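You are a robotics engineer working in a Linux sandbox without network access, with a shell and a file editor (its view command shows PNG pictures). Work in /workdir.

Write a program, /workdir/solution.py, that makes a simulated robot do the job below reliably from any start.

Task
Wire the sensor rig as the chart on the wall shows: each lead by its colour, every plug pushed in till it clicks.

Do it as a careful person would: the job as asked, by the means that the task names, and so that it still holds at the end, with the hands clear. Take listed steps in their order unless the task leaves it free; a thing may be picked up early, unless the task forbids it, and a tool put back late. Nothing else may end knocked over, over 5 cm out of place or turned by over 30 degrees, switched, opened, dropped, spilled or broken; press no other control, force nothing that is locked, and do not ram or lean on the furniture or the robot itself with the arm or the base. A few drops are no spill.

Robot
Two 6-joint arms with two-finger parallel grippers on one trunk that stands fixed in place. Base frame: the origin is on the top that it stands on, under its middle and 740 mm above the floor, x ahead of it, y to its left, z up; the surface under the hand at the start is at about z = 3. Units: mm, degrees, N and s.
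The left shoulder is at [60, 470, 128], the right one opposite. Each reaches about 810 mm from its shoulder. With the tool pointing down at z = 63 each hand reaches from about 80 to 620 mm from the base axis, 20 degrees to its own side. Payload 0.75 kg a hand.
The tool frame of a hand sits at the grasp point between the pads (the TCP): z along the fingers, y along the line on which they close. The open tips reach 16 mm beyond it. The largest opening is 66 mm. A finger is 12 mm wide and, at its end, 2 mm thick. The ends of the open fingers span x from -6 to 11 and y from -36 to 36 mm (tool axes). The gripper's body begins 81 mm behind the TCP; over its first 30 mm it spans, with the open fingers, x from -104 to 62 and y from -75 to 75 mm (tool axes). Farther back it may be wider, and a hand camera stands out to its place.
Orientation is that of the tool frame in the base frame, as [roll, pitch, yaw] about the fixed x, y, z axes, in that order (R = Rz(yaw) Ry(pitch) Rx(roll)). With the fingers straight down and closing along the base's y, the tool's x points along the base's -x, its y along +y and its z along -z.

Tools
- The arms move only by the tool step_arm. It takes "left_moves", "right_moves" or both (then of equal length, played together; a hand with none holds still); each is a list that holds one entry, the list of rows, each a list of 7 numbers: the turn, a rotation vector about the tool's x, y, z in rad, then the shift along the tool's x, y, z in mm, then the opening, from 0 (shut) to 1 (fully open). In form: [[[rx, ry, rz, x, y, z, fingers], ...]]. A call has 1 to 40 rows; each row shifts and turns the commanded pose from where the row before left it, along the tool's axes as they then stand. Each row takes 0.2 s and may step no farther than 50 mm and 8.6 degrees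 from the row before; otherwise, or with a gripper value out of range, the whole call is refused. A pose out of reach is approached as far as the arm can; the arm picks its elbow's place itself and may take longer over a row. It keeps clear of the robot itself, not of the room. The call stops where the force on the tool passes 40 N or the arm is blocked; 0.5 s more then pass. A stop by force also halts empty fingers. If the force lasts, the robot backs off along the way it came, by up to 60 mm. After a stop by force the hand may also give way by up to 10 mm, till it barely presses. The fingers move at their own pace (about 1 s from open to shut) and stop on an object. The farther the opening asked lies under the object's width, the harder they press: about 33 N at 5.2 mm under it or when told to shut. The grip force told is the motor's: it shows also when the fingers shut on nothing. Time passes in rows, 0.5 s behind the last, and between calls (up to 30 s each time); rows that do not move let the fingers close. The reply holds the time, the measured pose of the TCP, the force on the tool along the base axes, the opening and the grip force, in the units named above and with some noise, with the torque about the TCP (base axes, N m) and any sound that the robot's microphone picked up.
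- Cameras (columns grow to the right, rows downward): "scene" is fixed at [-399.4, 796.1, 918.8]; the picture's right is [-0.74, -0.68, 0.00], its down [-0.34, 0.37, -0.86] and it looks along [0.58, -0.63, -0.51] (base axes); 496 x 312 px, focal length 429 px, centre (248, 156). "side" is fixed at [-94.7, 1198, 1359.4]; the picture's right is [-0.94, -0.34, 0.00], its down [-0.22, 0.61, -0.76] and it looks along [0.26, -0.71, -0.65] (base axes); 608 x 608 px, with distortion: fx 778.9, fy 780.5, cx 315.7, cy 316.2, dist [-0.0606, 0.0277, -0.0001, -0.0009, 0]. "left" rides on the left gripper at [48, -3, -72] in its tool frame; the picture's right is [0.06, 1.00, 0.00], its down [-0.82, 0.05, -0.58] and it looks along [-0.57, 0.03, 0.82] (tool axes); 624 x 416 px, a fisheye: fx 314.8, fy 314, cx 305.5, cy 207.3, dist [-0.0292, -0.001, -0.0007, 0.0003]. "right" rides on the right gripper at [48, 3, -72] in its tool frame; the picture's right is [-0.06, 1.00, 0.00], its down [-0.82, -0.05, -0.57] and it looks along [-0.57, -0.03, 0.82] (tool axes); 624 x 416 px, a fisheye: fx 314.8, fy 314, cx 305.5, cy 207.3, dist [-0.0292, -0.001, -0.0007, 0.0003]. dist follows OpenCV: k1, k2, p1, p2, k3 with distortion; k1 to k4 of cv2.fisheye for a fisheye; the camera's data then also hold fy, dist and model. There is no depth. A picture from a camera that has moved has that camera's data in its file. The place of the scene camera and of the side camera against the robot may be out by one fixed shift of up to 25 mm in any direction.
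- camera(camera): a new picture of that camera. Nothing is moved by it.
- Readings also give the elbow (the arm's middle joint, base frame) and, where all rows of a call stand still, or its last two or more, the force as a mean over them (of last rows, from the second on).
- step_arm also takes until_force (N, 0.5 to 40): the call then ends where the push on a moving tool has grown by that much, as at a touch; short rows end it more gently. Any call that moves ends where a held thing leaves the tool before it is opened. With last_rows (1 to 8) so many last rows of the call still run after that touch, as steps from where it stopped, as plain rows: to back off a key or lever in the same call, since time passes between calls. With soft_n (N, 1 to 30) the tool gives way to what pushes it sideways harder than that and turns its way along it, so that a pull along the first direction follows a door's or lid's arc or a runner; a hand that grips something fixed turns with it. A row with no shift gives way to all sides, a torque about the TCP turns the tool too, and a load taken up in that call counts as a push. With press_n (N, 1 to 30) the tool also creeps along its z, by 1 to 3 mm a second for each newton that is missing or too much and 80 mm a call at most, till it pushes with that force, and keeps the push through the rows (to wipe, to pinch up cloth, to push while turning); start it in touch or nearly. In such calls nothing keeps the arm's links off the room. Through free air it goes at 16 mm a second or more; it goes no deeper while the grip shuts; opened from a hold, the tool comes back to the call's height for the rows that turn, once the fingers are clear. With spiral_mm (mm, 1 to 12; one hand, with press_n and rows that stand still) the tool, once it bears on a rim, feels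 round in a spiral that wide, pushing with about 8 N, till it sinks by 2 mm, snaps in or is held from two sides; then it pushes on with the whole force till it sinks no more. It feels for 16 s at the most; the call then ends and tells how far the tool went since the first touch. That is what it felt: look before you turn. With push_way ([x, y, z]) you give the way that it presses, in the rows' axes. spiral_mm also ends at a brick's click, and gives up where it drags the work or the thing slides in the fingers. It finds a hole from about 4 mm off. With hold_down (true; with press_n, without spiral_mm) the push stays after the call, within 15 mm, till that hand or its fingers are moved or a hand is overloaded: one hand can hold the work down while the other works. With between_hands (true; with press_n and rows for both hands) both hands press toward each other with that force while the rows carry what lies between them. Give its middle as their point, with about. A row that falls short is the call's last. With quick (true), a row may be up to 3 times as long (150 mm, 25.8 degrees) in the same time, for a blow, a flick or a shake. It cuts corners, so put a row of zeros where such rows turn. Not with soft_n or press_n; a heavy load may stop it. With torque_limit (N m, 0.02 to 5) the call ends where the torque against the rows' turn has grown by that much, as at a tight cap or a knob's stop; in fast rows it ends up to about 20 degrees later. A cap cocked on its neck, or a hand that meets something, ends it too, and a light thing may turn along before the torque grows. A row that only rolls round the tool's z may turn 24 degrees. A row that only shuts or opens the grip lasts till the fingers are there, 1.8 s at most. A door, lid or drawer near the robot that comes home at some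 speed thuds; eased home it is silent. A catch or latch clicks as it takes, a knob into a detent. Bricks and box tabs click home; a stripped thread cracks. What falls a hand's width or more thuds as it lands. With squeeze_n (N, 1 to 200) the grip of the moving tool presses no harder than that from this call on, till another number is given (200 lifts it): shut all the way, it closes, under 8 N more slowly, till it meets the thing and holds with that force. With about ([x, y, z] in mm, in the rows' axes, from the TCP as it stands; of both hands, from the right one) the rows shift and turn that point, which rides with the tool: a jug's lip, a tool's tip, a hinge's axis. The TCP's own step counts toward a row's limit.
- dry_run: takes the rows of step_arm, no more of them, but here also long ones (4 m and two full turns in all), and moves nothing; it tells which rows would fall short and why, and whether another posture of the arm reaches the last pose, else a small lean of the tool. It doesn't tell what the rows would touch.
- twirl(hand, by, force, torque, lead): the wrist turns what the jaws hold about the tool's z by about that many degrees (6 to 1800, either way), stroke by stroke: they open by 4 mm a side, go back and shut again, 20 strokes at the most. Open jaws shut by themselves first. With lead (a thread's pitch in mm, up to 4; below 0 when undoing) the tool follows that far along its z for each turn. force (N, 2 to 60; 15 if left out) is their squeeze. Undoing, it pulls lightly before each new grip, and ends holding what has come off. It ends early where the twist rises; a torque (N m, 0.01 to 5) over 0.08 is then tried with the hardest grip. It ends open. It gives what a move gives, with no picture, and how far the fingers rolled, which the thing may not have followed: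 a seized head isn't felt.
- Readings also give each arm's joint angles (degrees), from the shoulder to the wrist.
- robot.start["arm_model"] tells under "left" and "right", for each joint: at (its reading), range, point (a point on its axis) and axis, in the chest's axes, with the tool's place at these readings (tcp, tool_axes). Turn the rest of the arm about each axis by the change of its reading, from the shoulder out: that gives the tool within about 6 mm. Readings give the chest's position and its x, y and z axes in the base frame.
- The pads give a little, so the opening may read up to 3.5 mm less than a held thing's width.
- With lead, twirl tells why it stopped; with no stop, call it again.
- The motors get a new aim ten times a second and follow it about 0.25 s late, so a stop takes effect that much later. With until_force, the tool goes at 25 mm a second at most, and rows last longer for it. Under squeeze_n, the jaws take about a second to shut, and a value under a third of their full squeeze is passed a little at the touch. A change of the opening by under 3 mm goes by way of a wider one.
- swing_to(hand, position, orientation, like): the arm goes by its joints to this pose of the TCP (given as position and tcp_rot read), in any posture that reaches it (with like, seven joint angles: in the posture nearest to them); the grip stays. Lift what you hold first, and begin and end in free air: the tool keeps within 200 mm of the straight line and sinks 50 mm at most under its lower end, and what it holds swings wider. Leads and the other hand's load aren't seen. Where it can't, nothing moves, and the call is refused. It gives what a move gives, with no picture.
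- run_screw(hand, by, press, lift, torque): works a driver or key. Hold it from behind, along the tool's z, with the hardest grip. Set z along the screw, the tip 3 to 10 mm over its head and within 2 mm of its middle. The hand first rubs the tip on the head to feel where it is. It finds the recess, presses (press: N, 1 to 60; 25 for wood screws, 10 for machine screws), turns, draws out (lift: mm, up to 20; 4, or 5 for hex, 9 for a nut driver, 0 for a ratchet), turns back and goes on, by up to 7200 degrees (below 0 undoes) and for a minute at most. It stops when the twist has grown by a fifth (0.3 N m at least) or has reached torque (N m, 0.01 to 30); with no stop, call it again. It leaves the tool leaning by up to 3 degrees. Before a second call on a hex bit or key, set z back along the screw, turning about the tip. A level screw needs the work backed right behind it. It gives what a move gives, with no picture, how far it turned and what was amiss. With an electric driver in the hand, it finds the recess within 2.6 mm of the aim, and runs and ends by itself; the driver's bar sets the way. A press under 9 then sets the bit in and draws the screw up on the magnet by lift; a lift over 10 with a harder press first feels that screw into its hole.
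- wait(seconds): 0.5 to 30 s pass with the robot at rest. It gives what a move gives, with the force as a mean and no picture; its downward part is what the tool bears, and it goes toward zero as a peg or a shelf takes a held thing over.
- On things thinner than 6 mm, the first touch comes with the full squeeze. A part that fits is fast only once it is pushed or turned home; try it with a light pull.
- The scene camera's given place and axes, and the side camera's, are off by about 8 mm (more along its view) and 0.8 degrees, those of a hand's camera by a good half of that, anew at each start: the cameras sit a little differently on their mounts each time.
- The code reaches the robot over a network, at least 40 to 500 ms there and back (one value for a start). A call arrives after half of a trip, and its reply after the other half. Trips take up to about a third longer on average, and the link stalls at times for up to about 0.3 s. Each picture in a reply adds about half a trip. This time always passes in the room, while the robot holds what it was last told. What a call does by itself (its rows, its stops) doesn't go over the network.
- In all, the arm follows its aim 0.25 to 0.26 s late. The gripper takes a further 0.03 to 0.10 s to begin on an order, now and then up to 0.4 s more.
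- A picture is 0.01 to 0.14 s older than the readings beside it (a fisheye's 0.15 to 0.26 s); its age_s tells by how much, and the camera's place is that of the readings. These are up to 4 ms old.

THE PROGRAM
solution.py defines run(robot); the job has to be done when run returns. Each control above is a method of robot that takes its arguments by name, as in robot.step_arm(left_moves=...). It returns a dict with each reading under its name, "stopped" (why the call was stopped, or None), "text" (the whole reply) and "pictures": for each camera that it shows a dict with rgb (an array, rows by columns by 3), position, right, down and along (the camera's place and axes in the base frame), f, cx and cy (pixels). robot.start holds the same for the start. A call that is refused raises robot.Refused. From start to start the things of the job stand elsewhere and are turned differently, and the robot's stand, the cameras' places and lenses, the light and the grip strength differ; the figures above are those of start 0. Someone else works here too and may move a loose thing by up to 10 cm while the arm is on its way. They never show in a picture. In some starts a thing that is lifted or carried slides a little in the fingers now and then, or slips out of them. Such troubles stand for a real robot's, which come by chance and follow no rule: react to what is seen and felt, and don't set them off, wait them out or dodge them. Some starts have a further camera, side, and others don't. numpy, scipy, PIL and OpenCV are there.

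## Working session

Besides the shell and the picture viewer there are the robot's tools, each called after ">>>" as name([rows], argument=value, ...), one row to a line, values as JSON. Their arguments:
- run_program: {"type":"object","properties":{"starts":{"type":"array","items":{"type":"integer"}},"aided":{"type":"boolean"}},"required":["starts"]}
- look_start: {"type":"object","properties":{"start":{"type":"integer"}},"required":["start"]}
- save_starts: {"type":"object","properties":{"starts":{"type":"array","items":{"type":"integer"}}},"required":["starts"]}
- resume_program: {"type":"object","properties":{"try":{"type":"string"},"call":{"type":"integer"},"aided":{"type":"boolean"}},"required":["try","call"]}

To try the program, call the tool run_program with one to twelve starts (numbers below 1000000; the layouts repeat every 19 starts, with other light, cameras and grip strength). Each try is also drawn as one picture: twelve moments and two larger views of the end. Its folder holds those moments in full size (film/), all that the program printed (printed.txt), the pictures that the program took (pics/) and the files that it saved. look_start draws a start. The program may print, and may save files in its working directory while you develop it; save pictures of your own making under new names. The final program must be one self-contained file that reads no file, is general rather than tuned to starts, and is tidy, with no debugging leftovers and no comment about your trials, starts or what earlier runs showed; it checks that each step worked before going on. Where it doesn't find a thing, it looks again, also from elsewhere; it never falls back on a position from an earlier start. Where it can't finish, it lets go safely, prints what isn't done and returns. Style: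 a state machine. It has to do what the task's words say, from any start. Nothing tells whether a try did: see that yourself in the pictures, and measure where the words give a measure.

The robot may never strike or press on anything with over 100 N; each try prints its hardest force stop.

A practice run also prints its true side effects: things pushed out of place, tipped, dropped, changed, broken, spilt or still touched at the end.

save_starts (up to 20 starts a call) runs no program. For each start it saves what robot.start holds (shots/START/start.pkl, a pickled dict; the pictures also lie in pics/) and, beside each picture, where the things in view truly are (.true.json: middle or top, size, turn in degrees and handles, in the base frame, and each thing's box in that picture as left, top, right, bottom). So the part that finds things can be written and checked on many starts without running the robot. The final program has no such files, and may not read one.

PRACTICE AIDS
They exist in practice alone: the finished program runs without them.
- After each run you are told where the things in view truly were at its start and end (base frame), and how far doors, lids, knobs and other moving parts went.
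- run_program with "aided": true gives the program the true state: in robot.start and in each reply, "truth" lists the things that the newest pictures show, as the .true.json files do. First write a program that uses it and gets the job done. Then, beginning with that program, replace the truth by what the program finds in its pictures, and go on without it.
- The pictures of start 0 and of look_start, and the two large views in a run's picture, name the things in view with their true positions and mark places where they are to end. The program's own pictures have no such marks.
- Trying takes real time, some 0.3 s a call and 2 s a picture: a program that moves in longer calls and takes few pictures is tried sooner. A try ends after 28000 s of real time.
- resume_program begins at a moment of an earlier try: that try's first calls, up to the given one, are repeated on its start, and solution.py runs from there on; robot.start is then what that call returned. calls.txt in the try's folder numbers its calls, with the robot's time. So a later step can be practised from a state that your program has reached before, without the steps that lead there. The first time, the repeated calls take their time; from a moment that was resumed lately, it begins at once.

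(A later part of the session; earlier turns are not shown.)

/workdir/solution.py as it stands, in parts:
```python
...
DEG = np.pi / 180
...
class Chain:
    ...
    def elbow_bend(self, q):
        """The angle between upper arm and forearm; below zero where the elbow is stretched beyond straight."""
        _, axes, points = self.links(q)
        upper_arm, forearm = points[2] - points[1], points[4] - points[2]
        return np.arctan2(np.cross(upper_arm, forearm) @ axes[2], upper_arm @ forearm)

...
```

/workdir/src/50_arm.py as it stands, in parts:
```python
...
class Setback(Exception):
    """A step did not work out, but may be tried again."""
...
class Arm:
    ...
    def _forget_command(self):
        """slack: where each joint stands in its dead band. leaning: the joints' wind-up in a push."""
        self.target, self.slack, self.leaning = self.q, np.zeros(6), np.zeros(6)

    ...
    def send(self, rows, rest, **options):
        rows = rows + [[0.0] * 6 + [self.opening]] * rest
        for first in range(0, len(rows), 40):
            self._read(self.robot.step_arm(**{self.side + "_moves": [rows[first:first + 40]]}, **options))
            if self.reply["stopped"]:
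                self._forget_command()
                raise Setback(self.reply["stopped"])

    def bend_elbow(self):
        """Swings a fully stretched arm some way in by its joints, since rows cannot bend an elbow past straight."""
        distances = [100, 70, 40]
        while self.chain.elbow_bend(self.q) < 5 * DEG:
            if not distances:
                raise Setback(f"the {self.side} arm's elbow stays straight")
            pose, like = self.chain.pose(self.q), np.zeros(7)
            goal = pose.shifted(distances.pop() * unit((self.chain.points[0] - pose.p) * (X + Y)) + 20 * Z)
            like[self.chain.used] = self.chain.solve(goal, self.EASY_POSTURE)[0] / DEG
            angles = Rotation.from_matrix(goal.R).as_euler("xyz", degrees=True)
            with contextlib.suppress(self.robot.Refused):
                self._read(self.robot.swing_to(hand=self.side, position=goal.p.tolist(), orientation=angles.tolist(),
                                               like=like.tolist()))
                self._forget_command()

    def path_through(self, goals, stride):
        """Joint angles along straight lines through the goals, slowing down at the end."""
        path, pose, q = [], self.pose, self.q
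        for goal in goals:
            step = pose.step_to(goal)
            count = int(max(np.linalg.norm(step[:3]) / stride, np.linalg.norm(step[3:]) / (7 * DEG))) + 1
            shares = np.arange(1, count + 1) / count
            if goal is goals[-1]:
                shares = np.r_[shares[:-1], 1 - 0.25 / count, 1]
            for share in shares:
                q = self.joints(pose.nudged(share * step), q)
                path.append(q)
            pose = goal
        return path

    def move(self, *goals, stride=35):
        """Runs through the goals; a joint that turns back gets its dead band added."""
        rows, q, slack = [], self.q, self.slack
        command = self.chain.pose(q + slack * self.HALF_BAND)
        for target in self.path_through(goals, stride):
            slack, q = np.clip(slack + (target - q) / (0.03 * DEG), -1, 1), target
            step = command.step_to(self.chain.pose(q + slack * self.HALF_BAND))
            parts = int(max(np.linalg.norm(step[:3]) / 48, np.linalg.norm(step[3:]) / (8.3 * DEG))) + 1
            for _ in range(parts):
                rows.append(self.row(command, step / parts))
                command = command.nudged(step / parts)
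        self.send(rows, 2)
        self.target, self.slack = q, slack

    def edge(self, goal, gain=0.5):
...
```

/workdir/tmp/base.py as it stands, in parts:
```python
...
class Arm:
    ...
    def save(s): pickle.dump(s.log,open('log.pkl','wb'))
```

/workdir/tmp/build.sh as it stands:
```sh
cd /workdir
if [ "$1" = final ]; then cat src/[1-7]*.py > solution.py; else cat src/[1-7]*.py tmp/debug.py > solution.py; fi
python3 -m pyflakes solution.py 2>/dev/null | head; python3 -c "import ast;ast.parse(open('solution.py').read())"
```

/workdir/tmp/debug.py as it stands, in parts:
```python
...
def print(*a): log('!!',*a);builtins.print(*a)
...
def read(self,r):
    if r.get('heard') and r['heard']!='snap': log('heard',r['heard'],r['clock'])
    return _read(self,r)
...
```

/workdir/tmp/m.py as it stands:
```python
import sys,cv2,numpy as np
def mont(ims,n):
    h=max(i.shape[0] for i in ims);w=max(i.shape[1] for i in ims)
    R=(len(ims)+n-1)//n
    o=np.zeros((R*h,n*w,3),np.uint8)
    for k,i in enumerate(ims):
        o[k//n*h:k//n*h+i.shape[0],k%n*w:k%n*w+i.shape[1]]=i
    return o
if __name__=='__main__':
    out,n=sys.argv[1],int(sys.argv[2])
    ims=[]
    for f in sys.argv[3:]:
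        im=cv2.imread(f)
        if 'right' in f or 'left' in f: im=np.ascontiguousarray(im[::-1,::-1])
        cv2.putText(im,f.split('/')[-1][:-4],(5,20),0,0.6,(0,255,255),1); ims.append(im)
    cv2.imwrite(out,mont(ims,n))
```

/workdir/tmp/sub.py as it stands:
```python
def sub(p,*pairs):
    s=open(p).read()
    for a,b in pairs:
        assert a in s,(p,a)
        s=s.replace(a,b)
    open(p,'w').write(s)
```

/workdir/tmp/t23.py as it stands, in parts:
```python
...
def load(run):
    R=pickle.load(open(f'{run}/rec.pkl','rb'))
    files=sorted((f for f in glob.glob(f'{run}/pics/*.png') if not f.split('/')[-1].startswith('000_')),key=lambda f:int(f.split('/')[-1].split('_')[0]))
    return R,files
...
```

>>> run_program(starts=[600007])

```text
start 600007: the program ran to its end; ended at 51 s after 24 calls; force stops 0; side effects: none; picture: runs/053_start600007/film.png
truly, at the start (base frame, mm): yellow lead middle [168.0, -228.0, 6.0]; yellow plug middle [288.0, -186.0, 11.0], turned -90.0 degrees; yellow plug middle [288.0, -269.0, 11.0], turned -90.0 degrees; blue lead middle [288.0, -15.0, 6.0]; blue plug middle [412.0, -37.0, 11.0], turned -120.0 degrees; blue plug middle [371.0, -110.0, 11.0], turned -120.0 degrees; orange lead middle [285.0, -323.0, 7.0]; orange plug middle [401.0, -272.0, 11.0], turned -85.0 degrees; orange plug middle [408.0, -356.0, 11.0], turned -85.0 degrees; green lead middle [240.0, -265.0, 7.0]; green plug middle [361.0, -226.0, 11.0], turned -92.0 degrees; green plug middle [358.0, -311.0, 11.0], turned -92.0 degrees; small oiler middle [210.0, 180.0, 59.0], turned -90.0 degrees; marking blue tin middle [210.0, 255.0, 16.0], turned -90.0 degrees; red caddy middle [400.0, 290.0, 15.0], turned -90.0 degrees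; orange oilstone middle [200.0, 338.0, 13.0], turned 0.0 degrees
truly, at the end (base frame, mm): yellow lead middle [168.0, -228.0, 6.0]; yellow plug middle [288.0, -186.0, 11.0], turned -90.0 degrees; yellow plug middle [288.0, -269.0, 11.0], turned -90.0 degrees; blue lead middle [288.0, -15.0, 6.0]; blue plug middle [412.0, -37.0, 11.0], turned -120.0 degrees; blue plug middle [371.0, -110.0, 11.0], turned -120.0 degrees; orange lead middle [285.0, -323.0, 7.0]; orange plug middle [401.0, -272.0, 11.0], turned -85.0 degrees; orange plug middle [408.0, -356.0, 11.0], turned -85.0 degrees; green lead middle [240.0, -265.0, 7.0]; green plug middle [361.0, -226.0, 11.0], turned -92.0 degrees; green plug middle [358.0, -311.0, 11.0], turned -92.0 degrees; small oiler middle [210.0, 180.0, 59.0], turned -90.0 degrees; marking blue tin middle [210.0, 255.0, 16.0], turned -90.0 degrees; red caddy middle [400.0, 290.0, 15.0], turned -90.0 degrees
over 8 0
  want [53.0, 11.0, 134.0] got [48.1, 23.0, 125.4] [267.0, 26.0, 190.0]
  want [54.0, 11.0, 134.0] got [46.8, 25.7, 125.6] [265.0, 32.0, 191.0]
  want [54.0, 11.0, 134.0] got [45.8, 27.5, 125.1] [263.0, 34.0, 191.0]
  want [56.0, -1.0, 104.0] got [49.2, 15.3, 125.8] [272.0, 16.0, 211.0]
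over 16 0
  want [51.0, 11.0, 142.0] got [47.7, 20.9, 125.5] [268.0, 24.0, 202.0]
  want [53.0, 11.0, 142.0] got [44.9, 26.1, 125.1] [264.0, 33.0, 204.0]
  want [52.0, 11.0, 142.0] got [41.5, 32.7, 125.6] [256.0, 49.0, 206.0]
  want [56.0, -1.0, 104.0] got [53.7, 2.1, 103.2] [312.0, -71.0, 240.0]
over 8 0
  want [49.0, 11.0, 134.0] got [44.8, 23.1, 125.7] [265.0, 30.0, 218.0]
  want [51.0, 11.0, 134.0] got [43.3, 25.1, 125.5] [263.0, 35.0, 222.0]
  want [50.0, 11.0, 134.0] got [42.7, 25.6, 126.1] [261.0, 38.0, 225.0]
  want [56.0, -1.0, 104.0] got [43.6, 25.7, 91.0] [313.0, -72.0, 223.0]
over 25 0
  want [51.0, 11.0, 151.0] got [46.0, 20.4, 126.2] [267.0, 27.0, 218.0]
  want [51.0, 11.0, 151.0] got [43.7, 25.0, 125.1] [264.0, 33.0, 219.0]
  want [51.0, 11.0, 151.0] got [43.1, 26.1, 125.4] [262.0, 36.0, 220.0]
  want [56.0, -1.0, 104.0] got [53.7, 2.1, 103.1] [313.0, -71.0, 240.0]
over 12 12
  want [43.0, 23.0, 138.0] got [42.6, 26.5, 125.4] [262.0, 38.0, 222.0]
  want [44.0, 23.0, 138.0] got [41.1, 29.3, 125.1] [259.0, 43.0, 223.0]
  want [44.0, 23.0, 138.0] got [40.8, 29.9, 125.5] [258.0, 45.0, 223.0]
  want [56.0, -1.0, 104.0] got [44.9, 22.3, 92.8] [313.0, -73.0, 227.0]
over 20 20
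  want [40.0, 31.0, 146.0] got [40.8, 30.4, 125.9] [258.0, 48.0, 222.0]
  want [40.0, 31.0, 146.0] got [39.7, 32.2, 125.7] [256.0, 52.0, 224.0]
  want [40.0, 31.0, 146.0] got [38.9, 33.8, 125.5] [255.0, 54.0, 224.0]
  want [56.0, -1.0, 104.0] got [53.8, 2.1, 103.2] [313.0, -71.0, 239.0]
```

```bash
cd /workdir && python3 - <<'E'
import re
exec(open('tmp/sub.py').read())
s=open('src/50_arm.py').read()
a=s.index('    def bend_elbow(self):'); b=s.index('    def path_through(')
open('src/50_arm.py','w').write(s[:a]+s[b:])
sub('src/50_arm.py',
('''    def move(self, *goals, stride=35):
        """Runs through the goals; a joint that turns back gets its dead band added."""
''','''    def run_along(self, path, rest=2):
        """Runs through the joint angles; a joint that turns back gets its dead band added."""
'''),
('''        for target in self.path_through(goals, stride):
''','''        for target in path:
'''),
('''        self.send(rows, 2)
        self.target, self.slack = q, slack
''','''        self.send(rows, rest)
        self.target, self.slack = q, slack

    def move(self, *goals, stride=35):
        self.run_along(self.path_through(goals, stride))

    def bend_elbow(self):
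        """Makes an elbow that is straight, or stretched beyond, bend upward.

        Drawing the hand in would jam it at its stop; turning the hand past the wrist's range dips the forearm.
        """
        for _ in range(3):
            bend = self.chain.elbow_bend(self.q)
            if bend < 5 * DEG:
                posture = self.q + bend * np.array([0, 0.5, -1, 0, 0, 0])
                posture[4] = self.chain.limits[4, 1] + 10 * DEG
                self.run_along(np.linspace(self.q, posture, 6)[1:], 6)
                self._forget_command()
        if self.chain.elbow_bend(self.q) < 5 * DEG:
            raise Setback(f"the {self.side} arm's elbow stays straight")
'''))
E
bash tmp/build.sh final; diff tmp/sol_v42.py solution.py; awk 'length>120' solution.py
```

```text
317a318,323
>     def elbow_bend(self, q):
>         """The angle between upper arm and forearm; below zero where the elbow is stretched beyond straight."""
>         _, axes, points = self.links(q)
>         upper_arm, forearm = points[2] - points[1], points[4] - points[2]
>         return np.arctan2(np.cross(upper_arm, forearm) @ axes[2], upper_arm @ forearm)
> 
1089a1096
>     EASY_POSTURE = np.array([0, 0, 90, 0, 90, 0]) * DEG
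1132c1139
<         q, miss = self.calibration.joints(self.side, goal, self.chain.home)
---
>         q, miss = self.calibration.joints(self.side, goal, self.EASY_POSTURE)
1171,1172c1178,1179
<     def move(self, *goals, stride=35):
<         """Runs through the goals; a joint that turns back gets its dead band added."""
---
>     def run_along(self, path, rest=2):
>         """Runs through the joint angles; a joint that turns back gets its dead band added."""
1175c1182
<         for target in self.path_through(goals, stride):
---
>         for target in path:
1182c1189
<         self.send(rows, 2)
---
>         self.send(rows, rest)
1184a1192,1209
>     def move(self, *goals, stride=35):
>         self.run_along(self.path_through(goals, stride))
> 
>     def bend_elbow(self):
>         """Makes an elbow that is straight, or stretched beyond, bend upward.
> 
>         Drawing the hand in would jam it at its stop; turning the hand past the wrist's range dips the forearm.
>         """
>         for _ in range(3):
>             bend = self.chain.elbow_bend(self.q)
>             if bend < 5 * DEG:
>                 posture = self.q + bend * np.array([0, 0.5, -1, 0, 0, 0])
>                 posture[4] = self.chain.limits[4, 1] + 10 * DEG
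>                 self.run_along(np.linspace(self.q, posture, 6)[1:], 6)
>                 self._forget_command()
>         if self.chain.elbow_bend(self.q) < 5 * DEG:
>             raise Setback(f"the {self.side} arm's elbow stays straight")
> 
1747a1773,1774
>         for arm in self.arms:
>             arm.bend_elbow()
```

>>> run_program(starts=[600007,700002,730014])

```text
start 600007: the program ran to its end; ended at 526 s after 390 calls; force stops 0; side effects: none; picture: runs/054_start600007/film.png
truly, at the start (base frame, mm): yellow lead middle [168.0, -228.0, 6.0]; yellow plug middle [288.0, -186.0, 11.0], turned -90.0 degrees; yellow plug middle [288.0, -269.0, 11.0], turned -90.0 degrees; blue lead middle [288.0, -15.0, 6.0]; blue plug middle [412.0, -37.0, 11.0], turned -120.0 degrees; blue plug middle [371.0, -110.0, 11.0], turned -120.0 degrees; orange lead middle [285.0, -323.0, 7.0]; orange plug middle [401.0, -272.0, 11.0], turned -85.0 degrees; orange plug middle [408.0, -356.0, 11.0], turned -85.0 degrees; green lead middle [240.0, -265.0, 7.0]; green plug middle [361.0, -226.0, 11.0], turned -92.0 degrees; green plug middle [358.0, -311.0, 11.0], turned -92.0 degrees; small oiler middle [210.0, 180.0, 59.0], turned -90.0 degrees; marking blue tin middle [210.0, 255.0, 16.0], turned -90.0 degrees; red caddy middle [400.0, 290.0, 15.0], turned -90.0 degrees; orange oilstone middle [200.0, 338.0, 13.0], turned 0.0 degrees
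truly, at the end (base frame, mm): yellow lead middle [355.0, -68.0, 34.0]; yellow plug middle [461.0, 40.0, 52.0], turned -90.0 degrees; yellow plug middle [461.0, -178.0, 54.0], turned -90.0 degrees; blue lead middle [345.0, -94.0, 28.0]; blue plug middle [461.0, -50.0, 52.0], turned -91.0 degrees; blue plug middle [461.0, -133.0, 53.0], turned -89.0 degrees; orange lead middle [345.0, -312.0, 31.0]; orange plug middle [460.0, -268.0, 53.0], turned -89.0 degrees; orange plug middle [461.0, -350.0, 54.0], turned -91.0 degrees; green lead middle [354.0, -330.0, 35.0]; green plug middle [460.0, -223.0, 54.0], turned -89.0 degrees; green plug middle [461.0, -440.0, 54.0], turned -92.0 degrees; black loupe middle [210.0, 410.0, 20.0], turned -90.0 degrees; orange oilstone middle [200.0, 338.0, 13.0], turned 0.0 degrees; red caddy middle [400.0, 290.0, 15.0], turned -90.0 degrees; marking blue tin middle [210.0, 255.0, 16.0], turned -90.0 degrees
The rig is wired as the chart shows.

start 700002: the program ran to its end; ended at 547 s after 399 calls; force stops 0; side effects: none; picture: runs/054_start700002/film.png
truly, at the start (base frame, mm): yellow lead middle [265.0, -129.0, 6.0]; yellow plug middle [383.0, -83.0, 11.0], turned -88.0 degrees; yellow plug middle [386.0, -167.0, 11.0], turned -88.0 degrees; blue lead middle [243.0, 8.0, 6.0]; blue plug middle [365.0, 42.0, 11.0], turned -93.0 degrees; blue plug middle [360.0, -41.0, 11.0], turned -93.0 degrees; orange lead middle [271.0, -353.0, 6.0]; orange plug middle [397.0, -366.0, 11.0], turned -115.0 degrees; orange plug middle [361.0, -442.0, 11.0], turned -115.0 degrees; green lead middle [214.0, -228.0, 6.0]; green plug middle [341.0, -228.0, 11.0], turned -110.0 degrees; green plug middle [313.0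, -307.0, 11.0], turned -110.0 degrees; small oiler middle [210.0, 180.0, 59.0], turned -90.0 degrees; marking blue tin middle [210.0, 255.0, 16.0], turned -90.0 degrees; red caddy middle [400.0, 290.0, 15.0], turned -90.0 degrees; orange oilstone middle [200.0, 338.0, 13.0], turned 0.0 degrees
truly, at the end (base frame, mm): yellow lead middle [355.0, -71.0, 34.0]; yellow plug middle [461.0, 39.0, 54.0], turned -89.0 degrees; yellow plug middle [461.0, -178.0, 53.0], turned -89.0 degrees; blue lead middle [345.0, -89.0, 30.0]; blue plug middle [461.0, -50.0, 53.0], turned -90.0 degrees; blue plug middle [460.0, -133.0, 53.0], turned -89.0 degrees; orange lead middle [345.0, -315.0, 31.0]; orange plug middle [460.0, -268.0, 53.0], turned -89.0 degrees; orange plug middle [460.0, -350.0, 54.0], turned -90.0 degrees; green lead middle [354.0, -330.0, 34.0]; green plug middle [461.0, -223.0, 53.0], turned -89.0 degrees; green plug middle [461.0, -440.0, 54.0], turned -91.0 degrees; black loupe middle [210.0, 410.0, 20.0], turned -90.0 degrees; orange oilstone middle [200.0, 338.0, 13.0], turned 0.0 degrees; red caddy middle [400.0, 290.0, 15.0], turned -90.0 degrees; marking blue tin middle [210.0, 255.0, 16.0], turned -90.0 degrees
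The rig is wired as the chart shows.

start 730014: the program ran to its end; ended at 578 s after 389 calls; force stops 0; side effects: none; picture: runs/054_start730014/film.png
truly, at the start (base frame, mm): yellow lead middle [150.0, -122.0, 6.0]; yellow plug middle [276.0, -113.0, 11.0], turned -106.0 degrees; yellow plug middle [253.0, -194.0, 11.0], turned -106.0 degrees; blue lead middle [305.0, -100.0, 6.0]; blue plug middle [418.0, -43.0, 11.0], turned -83.0 degrees; blue plug middle [429.0, -126.0, 11.0], turned -83.0 degrees; orange lead middle [157.0, -297.0, 6.0]; orange plug middle [278.0, -256.0, 11.0], turned -90.0 degrees; orange plug middle [276.0, -340.0, 11.0], turned -91.0 degrees; green lead middle [251.0, -218.0, 6.0]; green plug middle [378.0, -221.0, 11.0], turned -111.0 degrees; green plug middle [348.0, -300.0, 11.0], turned -111.0 degrees; small oiler middle [210.0, 180.0, 59.0], turned -90.0 degrees; marking blue tin middle [210.0, 255.0, 16.0], turned -90.0 degrees; red caddy middle [400.0, 290.0, 15.0], turned -90.0 degrees; orange oilstone middle [200.0, 338.0, 13.0], turned 0.0 degrees
truly, at the end (base frame, mm): yellow lead middle [354.0, -68.0, 34.0]; yellow plug middle [461.0, 40.0, 52.0], turned -89.0 degrees; yellow plug middle [461.0, -178.0, 53.0], turned -90.0 degrees; blue lead middle [345.0, -95.0, 28.0]; blue plug middle [461.0, -50.0, 53.0], turned -90.0 degrees; blue plug middle [461.0, -133.0, 52.0], turned -90.0 degrees; orange lead middle [346.0, -318.0, 31.0]; orange plug middle [461.0, -268.0, 54.0], turned -89.0 degrees; orange plug middle [461.0, -350.0, 54.0], turned -90.0 degrees; green lead middle [354.0, -330.0, 34.0]; green plug middle [460.0, -223.0, 53.0], turned -90.0 degrees; green plug middle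 [460.0, -440.0, 54.0], turned -92.0 degrees; black loupe middle [210.0, 410.0, 20.0], turned -90.0 degrees; orange oilstone middle [200.0, 338.0, 13.0], turned 0.0 degrees; red caddy middle [400.0, 290.0, 15.0], turned -90.0 degrees; marking blue tin middle [210.0, 255.0, 16.0], turned -90.0 degrees
The rig is wired as the chart shows.
```

```bash
cd /workdir && cp solution.py tmp/sol_v43.py && cp -r src tmp/src_v43 && cat > tmp/tails.py <<'E'
import pickle, os, numpy as np, cv2
rows=[]
for s in os.listdir('shots'):
    st = pickle.load(open(f'shots/{s}/start.pkl','rb'))
    for side in ('right','left'):
        p=st['pictures'][side]; rgb=np.asarray(p['rgb'],np.float32); g=rgb.mean(2)
        h,w=g.shape; yy,xx=np.mgrid[:h,:w]; inside=np.hypot(xx-p['cx'],yy-p['cy'])<0.9*p['f']
        lv=g[inside]; px=rgb[inside]
        neutral=(lv>70)&(lv<235)&(np.ptp(px,axis=1)<0.3*lv)
        cast=np.median(px[neutral]/lv[neutral,None],axis=0)
        hp=g-cv2.GaussianBlur(g,(0,0),1.5)
        noise=np.median(np.abs(hp[inside]))*1.48
        g1=cv2.GaussianBlur(g,(0,0),0.6); g2=cv2.GaussianBlur(g,(0,0),2.0)
        m1=np.hypot(*np.gradient(g1)); m2=np.hypot(*np.gradient(g2))
        strong=inside&(m2>np.percentile(m2[inside],99))
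        sharp=np.percentile(m1[strong]/m2[strong],80)
        rows.append((int(s),side,np.percentile(lv,75),(lv>250).mean(),cast[0]-cast[2],cast[1]-1,noise,sharp,p['f']))
names=['bright','clipped','warm','green','noise','sharp','f']
for side in ('right','left'):
    R=[r for r in rows if r[1]==side]
    for k,n in enumerate(names):
        o=sorted(R,key=lambda r:r[2+k])
        print(side,n,'low',[(r[0],round(float(r[2+k]),2)) for r in o[:3]],'med',round(float(o[len(o)//2][2+k]),2),'high',[(r[0],round(float(r[2+k]),2)) for r in o[-3:]])
E
python3 tmp/tails.py
```

```text
right bright low [(700003, 112.67), (720011, 118.0), (700013, 119.0)] med 152.67 high [(720010, 205.33), (710019, 208.33), (710004, 254.67)]
right clipped low [(700012, 0.0), (3, 0.0), (720004, 0.0)] med 0.0 high [(720010, 0.0), (710019, 0.0), (710004, 0.44)]
right warm low [(710003, -0.28), (16, -0.16), (730009, -0.13)] med 0.01 high [(720020, 0.12), (730018, 0.13), (730019, 0.13)]
right green low [(700002, -0.03), (720004, -0.0), (700012, -0.0)] med 0.01 high [(730009, 0.03), (700138, 0.03), (720007, 0.03)]
right noise low [(700003, 0.82), (700013, 0.85), (12, 0.87)] med 0.97 high [(730006, 1.16), (13, 1.17), (710018, 1.18)]
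right sharp low [(6, 1.72), (27, 1.72), (12, 1.74)] med 2.12 high [(720016, 2.41), (700024, 2.42), (7, 2.43)]
right f low [(700012, 314.8), (3, 314.8), (720004, 314.8)] med 314.8 high [(720005, 314.8), (730006, 314.8), (730020, 314.8)]
left bright low [(26, 82.67), (700043, 85.0), (710007, 86.67)] med 126.33 high [(730012, 175.0), (710020, 189.0), (710001, 191.67)]
left clipped low [(700012, 0.0), (3, 0.0), (720004, 0.0)] med 0.0 high [(15, 0.0), (700081, 0.01), (730005, 0.13)]
left warm low [(29, -0.2), (710012, -0.15), (14, -0.15)] med -0.01 high [(25, 0.14), (720020, 0.15), (730012, 0.16)]
left green low [(730016, -0.03), (710003, -0.03), (720004, -0.02)] med -0.0 high [(730019, 0.03), (700011, 0.03), (29, 0.04)]
left noise low [(12, 0.77), (700010, 0.77), (26, 0.78)] med 0.87 high [(720014, 1.05), (16, 1.06), (730012, 1.14)]
left sharp low [(700138, 1.67), (720019, 1.72), (720011, 1.73)] med 2.09 high [(710005, 2.38), (730014, 2.39), (730010, 2.45)]
left f low [(700012, 314.8), (3, 314.8), (720004, 314.8)] med 314.8 high [(720005, 314.8), (730006, 314.8), (730020, 314.8)]
```

```bash
cd /workdir && python3 - <<'E'
from PIL import Image, ImageDraw
items=[(710004,'right'),(710003,'right'),(700003,'right'),(730005,'left'),(26,'left'),(730012,'left')]
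W,H=468,312
im=Image.new('RGB',(W*3,H*2))
for k,(s,c) in enumerate(items):
    p=Image.open(f'shots/{s}/pics/000_{c}.png').convert('RGB').resize((W,H)); ImageDraw.Draw(p).text((5,5),f'{s} {c}',fill='red')
    im.paste(p,(k%3*W,k//3*H))
im.save('tmp/a.png')
E
```

```text
(no output)
```

View /workdir/tmp/a.png

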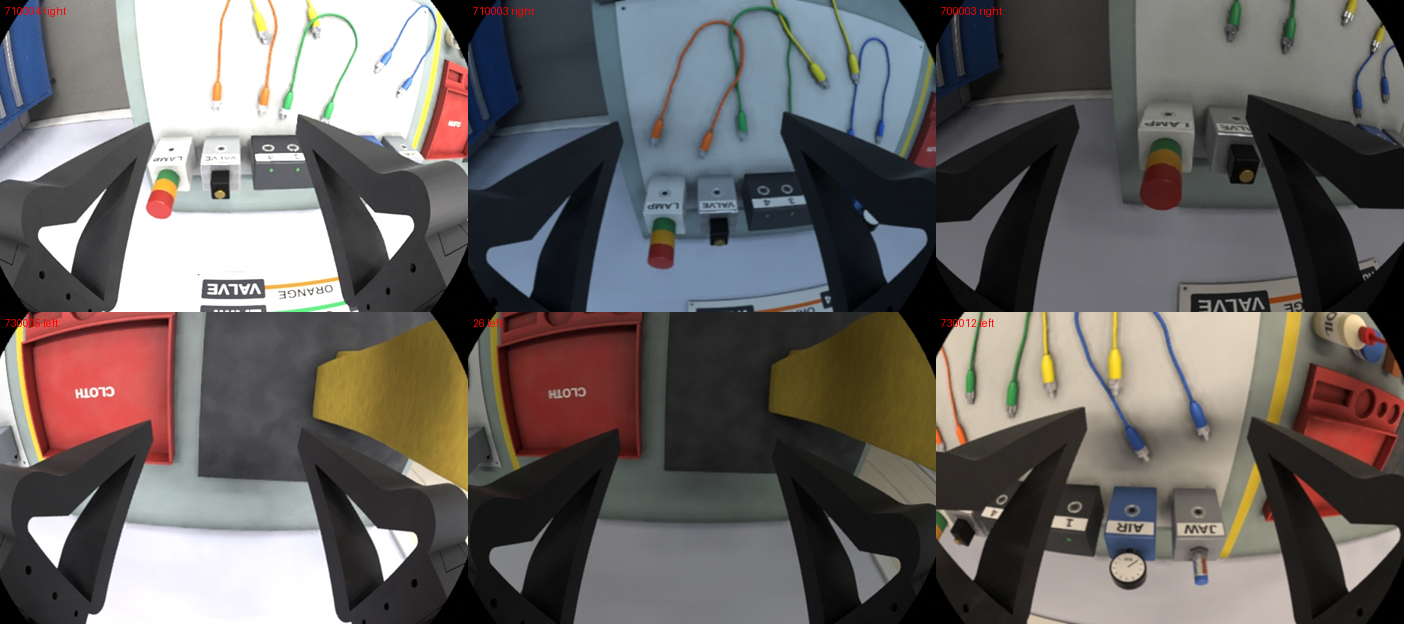

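```bash
cd /workdir && bash tmp/build.sh && wc -l solution.py && cat tmp/v.py | head -30
```

```text
2126 solution.py
import subprocess,sys,re
o=subprocess.run('python3 tmp/s.py '+sys.argv[1],shell=True,capture_output=True,text=True).stdout
for blk in o.split('== '):
    if any(blk.startswith(f'runs/{sys.argv[1]}_start{s}\n') for s in sys.argv[2:]):
        t=blk.replace('<approach: the plug is not where it was seen> recover let_go','<GONE>').replace(' recover let_go','').replace("the fingers closed to","closed").replace(", which is not a plug's width","").replace('there is no room to take the plug or its lead','no room').replace(' c0.0','')
        t=re.sub(r' P\[[^\]]*\]F\d+',' IN',t);t=re.sub(r' \d:(-?[01]\.\d)','',t)
        print('\n'.join(l[:230] for l in t.splitlines()))
```

>>> run_program(starts=[710004,710003,700003,730005])

```text
start 710004: the program ran to its end; ended at 676 s after 497 calls; force stops 0; side effects: none; picture: runs/055_start710004/film.png
truly, at the start (base frame, mm): yellow lead middle [152.0, -265.0, 6.0]; yellow plug middle [260.0, -188.0, 11.0], turned -74.0 degrees; yellow plug middle [275.0, -278.0, 11.0], turned -73.0 degrees; blue lead middle [235.0, 63.0, 6.0]; blue plug middle [358.0, 34.0, 11.0], turned -123.0 degrees; blue plug middle [313.0, -37.0, 11.0], turned -123.0 degrees; orange lead middle [283.0, -301.0, 6.0]; orange plug middle [407.0, -273.0, 11.0], turned -97.0 degrees; orange plug middle [397.0, -356.0, 11.0], turned -97.0 degrees; green lead middle [308.0, -161.0, 11.0]; green plug middle [431.0, -148.0, 11.0], turned -102.0 degrees; green plug middle [414.0, -230.0, 11.0], turned -102.0 degrees; black loupe middle [210.0, 410.0, 20.0], turned -90.0 degrees; red caddy middle [400.0, 290.0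, 15.0], turned -90.0 degrees; orange oilstone middle [200.0, 338.0, 13.0], turned 0.0 degrees; marking blue tin middle [210.0, 255.0, 16.0], turned -90.0 degrees
truly, at the end (base frame, mm): yellow lead middle [357.0, -75.0, 31.0]; yellow plug middle [461.0, 40.0, 54.0], turned -88.0 degrees; yellow plug middle [461.0, -178.0, 53.0], turned -88.0 degrees; blue lead middle [353.0, -57.0, 35.0]; blue plug middle [461.0, -50.0, 53.0], turned -90.0 degrees; blue plug middle [461.0, -131.0, 53.0], turned -93.0 degrees; orange lead middle [345.0, -309.0, 32.0]; orange plug middle [462.0, -267.0, 53.0], turned -90.0 degrees; orange plug middle [461.0, -350.0, 54.0], turned -90.0 degrees; green lead middle [393.0, -289.0, 49.0]; green plug middle [460.0, -222.0, 52.0], turned -90.0 degrees; green plug middle [461.0, -439.0, 53.0], turned -93.0 degrees; black loupe middle [210.0, 410.0, 20.0], turned -90.0 degrees; orange oilstone middle [200.0, 338.0, 13.0], turned 0.0 degrees; red caddy middle [400.0, 290.0, 15.0], turned -90.0 degrees; marking blue tin middle [210.0, 255.0, 16.0], turned -90.0 degrees
take: the plug has left the fingers
The rig is wired as the chart shows.

start 710003: the program ran to its end; ended at 531 s after 396 calls; force stops 0; side effects: none; picture: runs/055_start710003/film.png
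truly, at the start (base frame, mm): yellow lead middle [171.0, -213.0, 6.0]; yellow plug middle [260.0, -116.0, 11.0], turned -63.0 degrees; yellow plug middle [281.0, -184.0, 11.0], turned -45.0 degrees; blue lead middle [275.0, -62.0, 6.0]; blue plug middle [382.0, -1.0, 11.0], turned -75.0 degrees; blue plug middle [404.0, -82.0, 11.0], turned -75.0 degrees; orange lead middle [285.0, -364.0, 8.0]; orange plug middle [409.0, -368.0, 11.0], turned -108.0 degrees; orange plug middle [383.0, -448.0, 11.0], turned -112.0 degrees; green lead middle [257.0, -280.0, 9.0]; green plug middle [378.0, -225.0, 11.0], turned -83.0 degrees; green plug middle [374.0, -307.0, 11.0], turned -81.0 degrees; black loupe middle [210.0, 410.0, 20.0], turned -90.0 degrees; red caddy middle [400.0, 290.0, 15.0], turned -90.0 degrees; orange oilstone middle [200.0, 338.0, 13.0], turned 0.0 degrees; marking blue tin middle [210.0, 255.0, 16.0], turned -90.0 degrees
truly, at the end (base frame, mm): yellow lead middle [356.0, -70.0, 29.0]; yellow plug middle [461.0, 40.0, 53.0], turned -89.0 degrees; yellow plug middle [461.0, -178.0, 53.0], turned -89.0 degrees; blue lead middle [354.0, -62.0, 37.0]; blue plug middle [461.0, -50.0, 53.0], turned -89.0 degrees; blue plug middle [461.0, -133.0, 54.0], turned -88.0 degrees; orange lead middle [345.0, -305.0, 31.0]; orange plug middle [461.0, -267.0, 54.0], turned -90.0 degrees; orange plug middle [461.0, -350.0, 54.0], turned -91.0 degrees; green lead middle [354.0, -329.0, 36.0]; green plug middle [461.0, -222.0, 54.0], turned -89.0 degrees; green plug middle [460.0, -440.0, 54.0], turned -91.0 degrees; black loupe middle [210.0, 410.0, 20.0], turned -90.0 degrees; orange oilstone middle [200.0, 338.0, 13.0], turned 0.0 degrees; red caddy middle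 [400.0, 290.0, 15.0], turned -90.0 degrees; marking blue tin middle [210.0, 255.0, 16.0], turned -90.0 degrees
The rig is wired as the chart shows.

start 700003: the program ran to its end; ended at 589 s after 434 calls; force stops 0; side effects: none; picture: runs/055_start700003/film.png
truly, at the start (base frame, mm): yellow lead middle [185.0, -82.0, 6.0]; yellow plug middle [311.0, -83.0, 11.0], turned -109.0 degrees; yellow plug middle [284.0, -161.0, 11.0], turned -109.0 degrees; blue lead middle [314.0, -58.0, 6.0]; blue plug middle [398.0, -29.0, 11.0], turned -60.0 degrees; blue plug middle [440.0, -101.0, 11.0], turned -60.0 degrees; orange lead middle [145.0, -293.0, 6.0]; orange plug middle [271.0, -277.0, 11.0], turned -105.0 degrees; orange plug middle [252.0, -362.0, 11.0], turned -99.0 degrees; green lead middle [233.0, -307.0, 6.0]; green plug middle [355.0, -272.0, 11.0], turned -93.0 degrees; green plug middle [350.0, -357.0, 11.0], turned -94.0 degrees; black loupe middle [210.0, 410.0, 20.0], turned -90.0 degrees; red caddy middle [400.0, 290.0, 15.0], turned -90.0 degrees; orange oilstone middle [200.0, 338.0, 13.0], turned 0.0 degrees; marking blue tin middle [210.0, 255.0, 16.0], turned -90.0 degrees
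truly, at the end (base frame, mm): yellow lead middle [355.0, -70.0, 30.0]; yellow plug middle [461.0, 40.0, 53.0], turned -89.0 degrees; yellow plug middle [461.0, -178.0, 53.0], turned -90.0 degrees; blue lead middle [376.0, -36.0, 32.0]; blue plug middle [461.0, -50.0, 53.0], turned -90.0 degrees; blue plug middle [461.0, -133.0, 54.0], turned -89.0 degrees; orange lead middle [345.0, -308.0, 32.0]; orange plug middle [461.0, -268.0, 54.0], turned -89.0 degrees; orange plug middle [461.0, -350.0, 54.0], turned -91.0 degrees; green lead middle [356.0, -330.0, 30.0]; green plug middle [461.0, -223.0, 54.0], turned -89.0 degrees; green plug middle [461.0, -440.0, 54.0], turned -91.0 degrees; black loupe middle [210.0, 410.0, 20.0], turned -90.0 degrees; orange oilstone middle [200.0, 338.0, 13.0], turned 0.0 degrees; red caddy middle [400.0, 290.0, 15.0], turned -90.0 degrees; marking blue tin middle [210.0, 255.0, 16.0], turned -90.0 degrees
take: the fingers closed to 0.0 mm, which is not a plug's width
The rig is wired as the chart shows.

start 730005: the program ran to its end; ended at 575 s after 427 calls; force stops 0; side effects: none; picture: runs/055_start730005/film.png
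truly, at the start (base frame, mm): yellow lead middle [168.0, -228.0, 6.0]; yellow plug middle [287.0, -186.0, 11.0], turned -90.0 degrees; yellow plug middle [287.0, -269.0, 11.0], turned -90.0 degrees; blue lead middle [288.0, -15.0, 6.0]; blue plug middle [412.0, -38.0, 11.0], turned -120.0 degrees; blue plug middle [371.0, -110.0, 11.0], turned -120.0 degrees; orange lead middle [285.0, -323.0, 7.0]; orange plug middle [401.0, -272.0, 11.0], turned -85.0 degrees; orange plug middle [408.0, -356.0, 11.0], turned -85.0 degrees; green lead middle [240.0, -265.0, 7.0]; green plug middle [361.0, -226.0, 11.0], turned -92.0 degrees; green plug middle [358.0, -311.0, 11.0], turned -92.0 degrees; black loupe middle [210.0, 410.0, 20.0], turned -90.0 degrees; red caddy middle [400.0, 290.0, 15.0], turned -90.0 degrees; orange oilstone middle [200.0, 338.0, 13.0], turned 0.0 degrees; marking blue tin middle [210.0, 255.0, 16.0], turned -90.0 degrees
truly, at the end (base frame, mm): yellow lead middle [354.0, -69.0, 35.0]; yellow plug middle [461.0, 40.0, 53.0], turned -89.0 degrees; yellow plug middle [461.0, -178.0, 53.0], turned -89.0 degrees; blue lead middle [346.0, -95.0, 29.0]; blue plug middle [461.0, -50.0, 53.0], turned -89.0 degrees; blue plug middle [461.0, -133.0, 53.0], turned -90.0 degrees; orange lead middle [344.0, -311.0, 31.0]; orange plug middle [461.0, -268.0, 53.0], turned -89.0 degrees; orange plug middle [460.0, -350.0, 54.0], turned -90.0 degrees; green lead middle [354.0, -332.0, 35.0]; green plug middle [460.0, -223.0, 54.0], turned -89.0 degrees; green plug middle [460.0, -440.0, 54.0], turned -90.0 degrees; black loupe middle [210.0, 410.0, 20.0], turned -90.0 degrees; orange oilstone middle [200.0, 338.0, 13.0], turned 0.0 degrees; red caddy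 middle [400.0, 290.0, 15.0], turned -90.0 degrees; marking blue tin middle [210.0, 255.0, 16.0], turned -90.0 degrees
push: no click with the nose -0 mm in
The rig is wired as the chart shows.
```

```bash
cd /workdir && python3 tmp/v.py 055 710004 700003 730005
```

```text
runs/055_start700003
 find_rig pic5 read_chart pic6 prepare_left_arm <# g<o>
pic14 y(-189,37) h-19>3 r f0.96 g13.8 IN
pic22 y(-157,109) h10>0 r c1.0 f0.83 risk0.27 <# back 0 aside -27 gap 22 err [-0.6  1.7 -1.4]> g13.1 IN
pic30 g(-116,-73) h-3>4 r f0.94 g14.1 IN <# g<o>
pic38 o(-220,-163) h-9>6 r f0.94 <# back 0 aside 0 gap 26 err [ -7.3   0.4 -10.6]> g0.0 <take: closed 0.0 mm> <# g<o>
pic44 g(-121,-168) h-36>7 r c0.5 f0.94 g13.1 IN
pic52 b(-75,174) h31>1 r f0.94 g13.8 IN
pic60 b(-32,100) h30>2 r f0.94 g13.7 IN
pic68 o(-148,-153) h-31>5 r f0.89 risk0.19 g13.8 IN
pic74 o(-213,-203) h-66>6 r f0.94 g13.2 IN
pic78 survey 0:None inspect <The rig is wired as the chart shows.>
runs/055_start710004
 find_rig pic5 read_chart pic9 prepare_left_arm <# o<y y<g>
pic17 g(-58,-31) h-12>7 r c0.5 f0.94 g14.0 IN <# o<g o<y>
pic25 g(-49,37) h52>4 r f0.94 g13.8 IN <# o<y>
pic33 b(-161,162) h-33>2 r f0.96 g13.8 IN <# o<y>
pic41 b(-111,234) h31>1 r f0.94 g13.0 IN <# o<y>
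pic49 y(-192,-98) h3>3 r f0.94 g13.4 IN <# o<y>
pic57 y(-204,74) h54>0 r c2.5 f0.94 g12.9 IN
pic62 o(-65,-74) h-6>5 r f0.94 g13.2 L[-53.3, -0.7, 27.7] L[-53.3, -0.7, 27.7] lay_down let_go
pic67 o(-117,-97) h-4>5 r f0.76 g13.9 IN
pic72 o(-76,-159) h0>6 r f0.79 <# back 0 aside 0 gap 26 err [-5.   0.1 -2.3]> g2.6 <take: the plug has left the fingers>
pic74 o(-76,-159) h2>6 r c0.2 6:None 6:None inspect
pic83 o(-72,-163) h-4>6 r f0.83 risk0.18 <# back 24 aside 0 gap 26 err [-3.5  1.4 -0.7]> g13.0 IN
pic87 survey inspect press_home
pic92 survey 3:None inspect <The rig is wired as the chart shows.>
runs/055_start730005
 find_rig pic5 read_chart pic7 prepare_left_arm <# g<o y<g>
pic15 o(-71,-71) h5>5 r f0.96 g13.9 IN <# g<o y<g y<o>
pic23 b(-102,87) h-30>2 r f0.94 g14.0 IN <# g<o y<g y<o>
pic31 b(-59,162) h-16>1 r f0.94 g12.8 IN <# g<o y<g y<o>
pic39 o(-64,-158) h5>6 r c0.8 f0.86 g13.3 L[-1.6, -1.3, -0.2] <push: no click with the nose -0 mm in> IN IN <# y<g>
pic49 g(-114,-110) h-2>7 r c0.5 f0.94 g13.9 IN <# y<g>
pic57 g(-112,-23) h12>4 r f0.92 g13.2 IN
pic62 y(-184,14) h-0>0 r c1.0 f0.94 g14.2 IN
pic67 y(-187,-50) h-84>3 r f0.94 g13.4 IN
pic71 survey 1:2.1 4:None 2:None 1:2.1 1:2.0 inspect <The rig is wired as the chart shows.>
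```

```bash
cd /workdir && cat tmp/debug.py; grep -n -B12 -A6 "closed to 0.0" runs/055_start700003/printed.txt | cut -c1-260
```

```text
import pickle,time,builtins
np.set_printoptions(precision=1,suppress=True,linewidth=200)
LOG=open('log.txt','w')
def log(*a): builtins.print(*a,file=LOG,flush=True)
def print(*a): log('!!',*a);builtins.print(*a)
REC=[];JOB=[]
def _wrap(name):
    f=getattr(Job,name)
    def g(self):
        JOB[:]=[self]
        try: return f(self)
        finally:
            a=self.arm;x=''
            if name=='survey' and not self.grasp and self.plug: x=f'{self.plug.colour} {self.plug.pose.p} h0 -> {self.socket} none no grasp'
            if name=='survey' and self.grasp and self.socket not in self.filled: G=self.grasp;x=f'{self.plug.colour} {self.plug.pose.p} h{heading(self.plug.pose.R[:,0])/DEG:.0f} -> {self.socket} {G.arm.side} p{G.pitch/DEG:.0f} r{G.roll/DEG:.0f} b{G.backward:d} c{G.cost:.1f}'
            if name=='approach': x=f'{self.plug.pose.p} tilt {self.plug.pose.R[2,0]/DEG:.0f} fit {self.plug.fit:.2f} risk {self.ways[0].risk if self.ways else 9:.2f}'
            if name=='pull_out': x=f'gap {a.gap} F {a.reply[a.side+"_grip_force"]}'
            if name=='take': x=f'gap {a.gap} hold {self.hold and self.hold.p}'
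            if name in('line_up','push') and self.hold is not None and getattr(self,'axes',None) is not None: x=f'entry {self.entry()} bias {self.bias} hold {self.hold.p} pitch {np.arcsin(a.pose.R[0,2])/DEG:.0f} roll {np.arcsin(self.axes[2,1])/DEG:.0f} F {getattr(a,"peak",0):.0f}'
            if name=='push': log('#trace',' '.join('%.0f,%.1f,%.1f'%tuple(e) for e in TR));TR.clear();log('#trace lean',*LT,'grip',a.reply[a.side+'_grip_force']);LT.clear()
            if name=='read_chart': x=str(self.wiring)
            if name in('find_rig','prepare_left_arm'): x=str([r['located'] for r in REC])+str(self.calibration.x[:3])
            if name not in('release',): log(f'{a.reply["clock"]:.0f}s pic{len(REC)}',name,x)
    g.__name__=name
    setattr(Job,name,g)
for n in 'find_rig read_chart prepare_left_arm survey pull_out approach take line_up push release lay_down press_home inspect recover let_go'.split(): _wrap(n)
_pp=plan_pull
def plan_pull(*a):
    r=_pp(*a);log('# pull',*((r[0].side,r[1].p.round(),r[2].round()) if r else ('none',)));return r
_ot=order_tasks
def order_tasks(plugs,wiring,filled,crossings):
    if crossings: log('#',' '.join(sorted(a[0]+'<'+b[0] for a,b in crossings)))
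    return _ot(plugs,wiring,filled,crossings)
_lower=Job.lower
def lower(self,tool,back=0,aside=0):
    _lower(self,tool,back,aside);e=tool.R.T@(self.arm.pose.p-tool.p)
    if back or aside or np.abs(e).max()>2.5: log('# back',back,'aside',aside,'gap',round(self.arm.opening*66),'err',e)
Job.lower=lower
_edge=Arm.edge;TR=[]
def edge(self,goal,gain=.5):
    _edge(self,goal,gain);j=JOB[0]
    if j.hold is not None and j.axes is not None and abs(j.entry()[0])<32 and abs(j.entry()[2])<9: TR.append(j.entry())
Arm.edge=edge
_lean=Arm.lean;LT=[]
def lean(self,force,steer):
    if force.any(): self.peak=force[0]
    _lean(self,force,steer);j=JOB[0]
    if j.hold is not None and force.any(): LT.append('%.0f:%.1f,%.1f,%.1f|%.0f,%.0f,%.0f'%(force[0],*j.entry(),*self.force))
Arm.lean=lean
_read=Arm._read
def read(self,r):
    if r.get('heard') and r['heard']!='snap': log('heard',r['heard'],r['clock'])
    return _read(self,r)
Arm._read=read
_fis=find_in_socket
def find_in_socket(view,colour,socket):
    p=_fis(view,colour,socket);log('  in socket',socket,p and (np.round(p.pose.p[0]+SEATED_RIM,1).item(),round(float(p.fit),2)));return p
_look=Arm.look
def look(self,filled=(),match=0,hold=None):
    cam=self.robot.camera
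    class Spy:
        def camera(s,**k):
            s.r=cam(**k);return s.r
    robot=self.robot;self.robot=spy=Spy()
    try: v=_look(self,filled,match,hold)
    finally: self.robot=robot
    REC.append(dict(pic={k:x for k,x in spy.r['pictures'][self.side].items() if k!='rgb'},truth=spy.r.get('truth'),side=self.side,q=self.q,gap=self.gap,filled=tuple(filled),match=match,pose=(v.pose.p,v.pose.R),tool=(v.tool.p,v.tool.R),located=v.located,hold=hold and (hold.p,hold.R)))
    return v
Arm.look=look
def run(robot):
    try: Job(robot).run()
    finally:
        import resource;log('#trace rss',resource.getrusage(resource.RUSAGE_SELF).ru_maxrss//1024,'cpu',round(time.process_time()))
        for r in REC: r['pic']={k:x for k,x in r['pic'].items() if k!='rgb'}
        pickle.dump(REC,open('rec.pkl','wb'))
1:take: the fingers closed to 0.0 mm, which is not a plug's width
2-The rig is wired as the chart shows.
```

```bash
cd /workdir && cat tmp/p.sh; bash tmp/p.sh 055_start700003 3 37 38 39 40 72 74
```

```text
# usage: p.sh run ncols idx...   (1-based 'pic' numbers of the log)
r=$1;n=$2;shift;shift;F=()
for i in "$@"; do F+=($(ls -v runs/${r}*/pics/*.png | grep -v '/000_' | sed -n ${i}p)); done
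python3 tmp/m.py tmp/a.png $n "${F[@]}"
```

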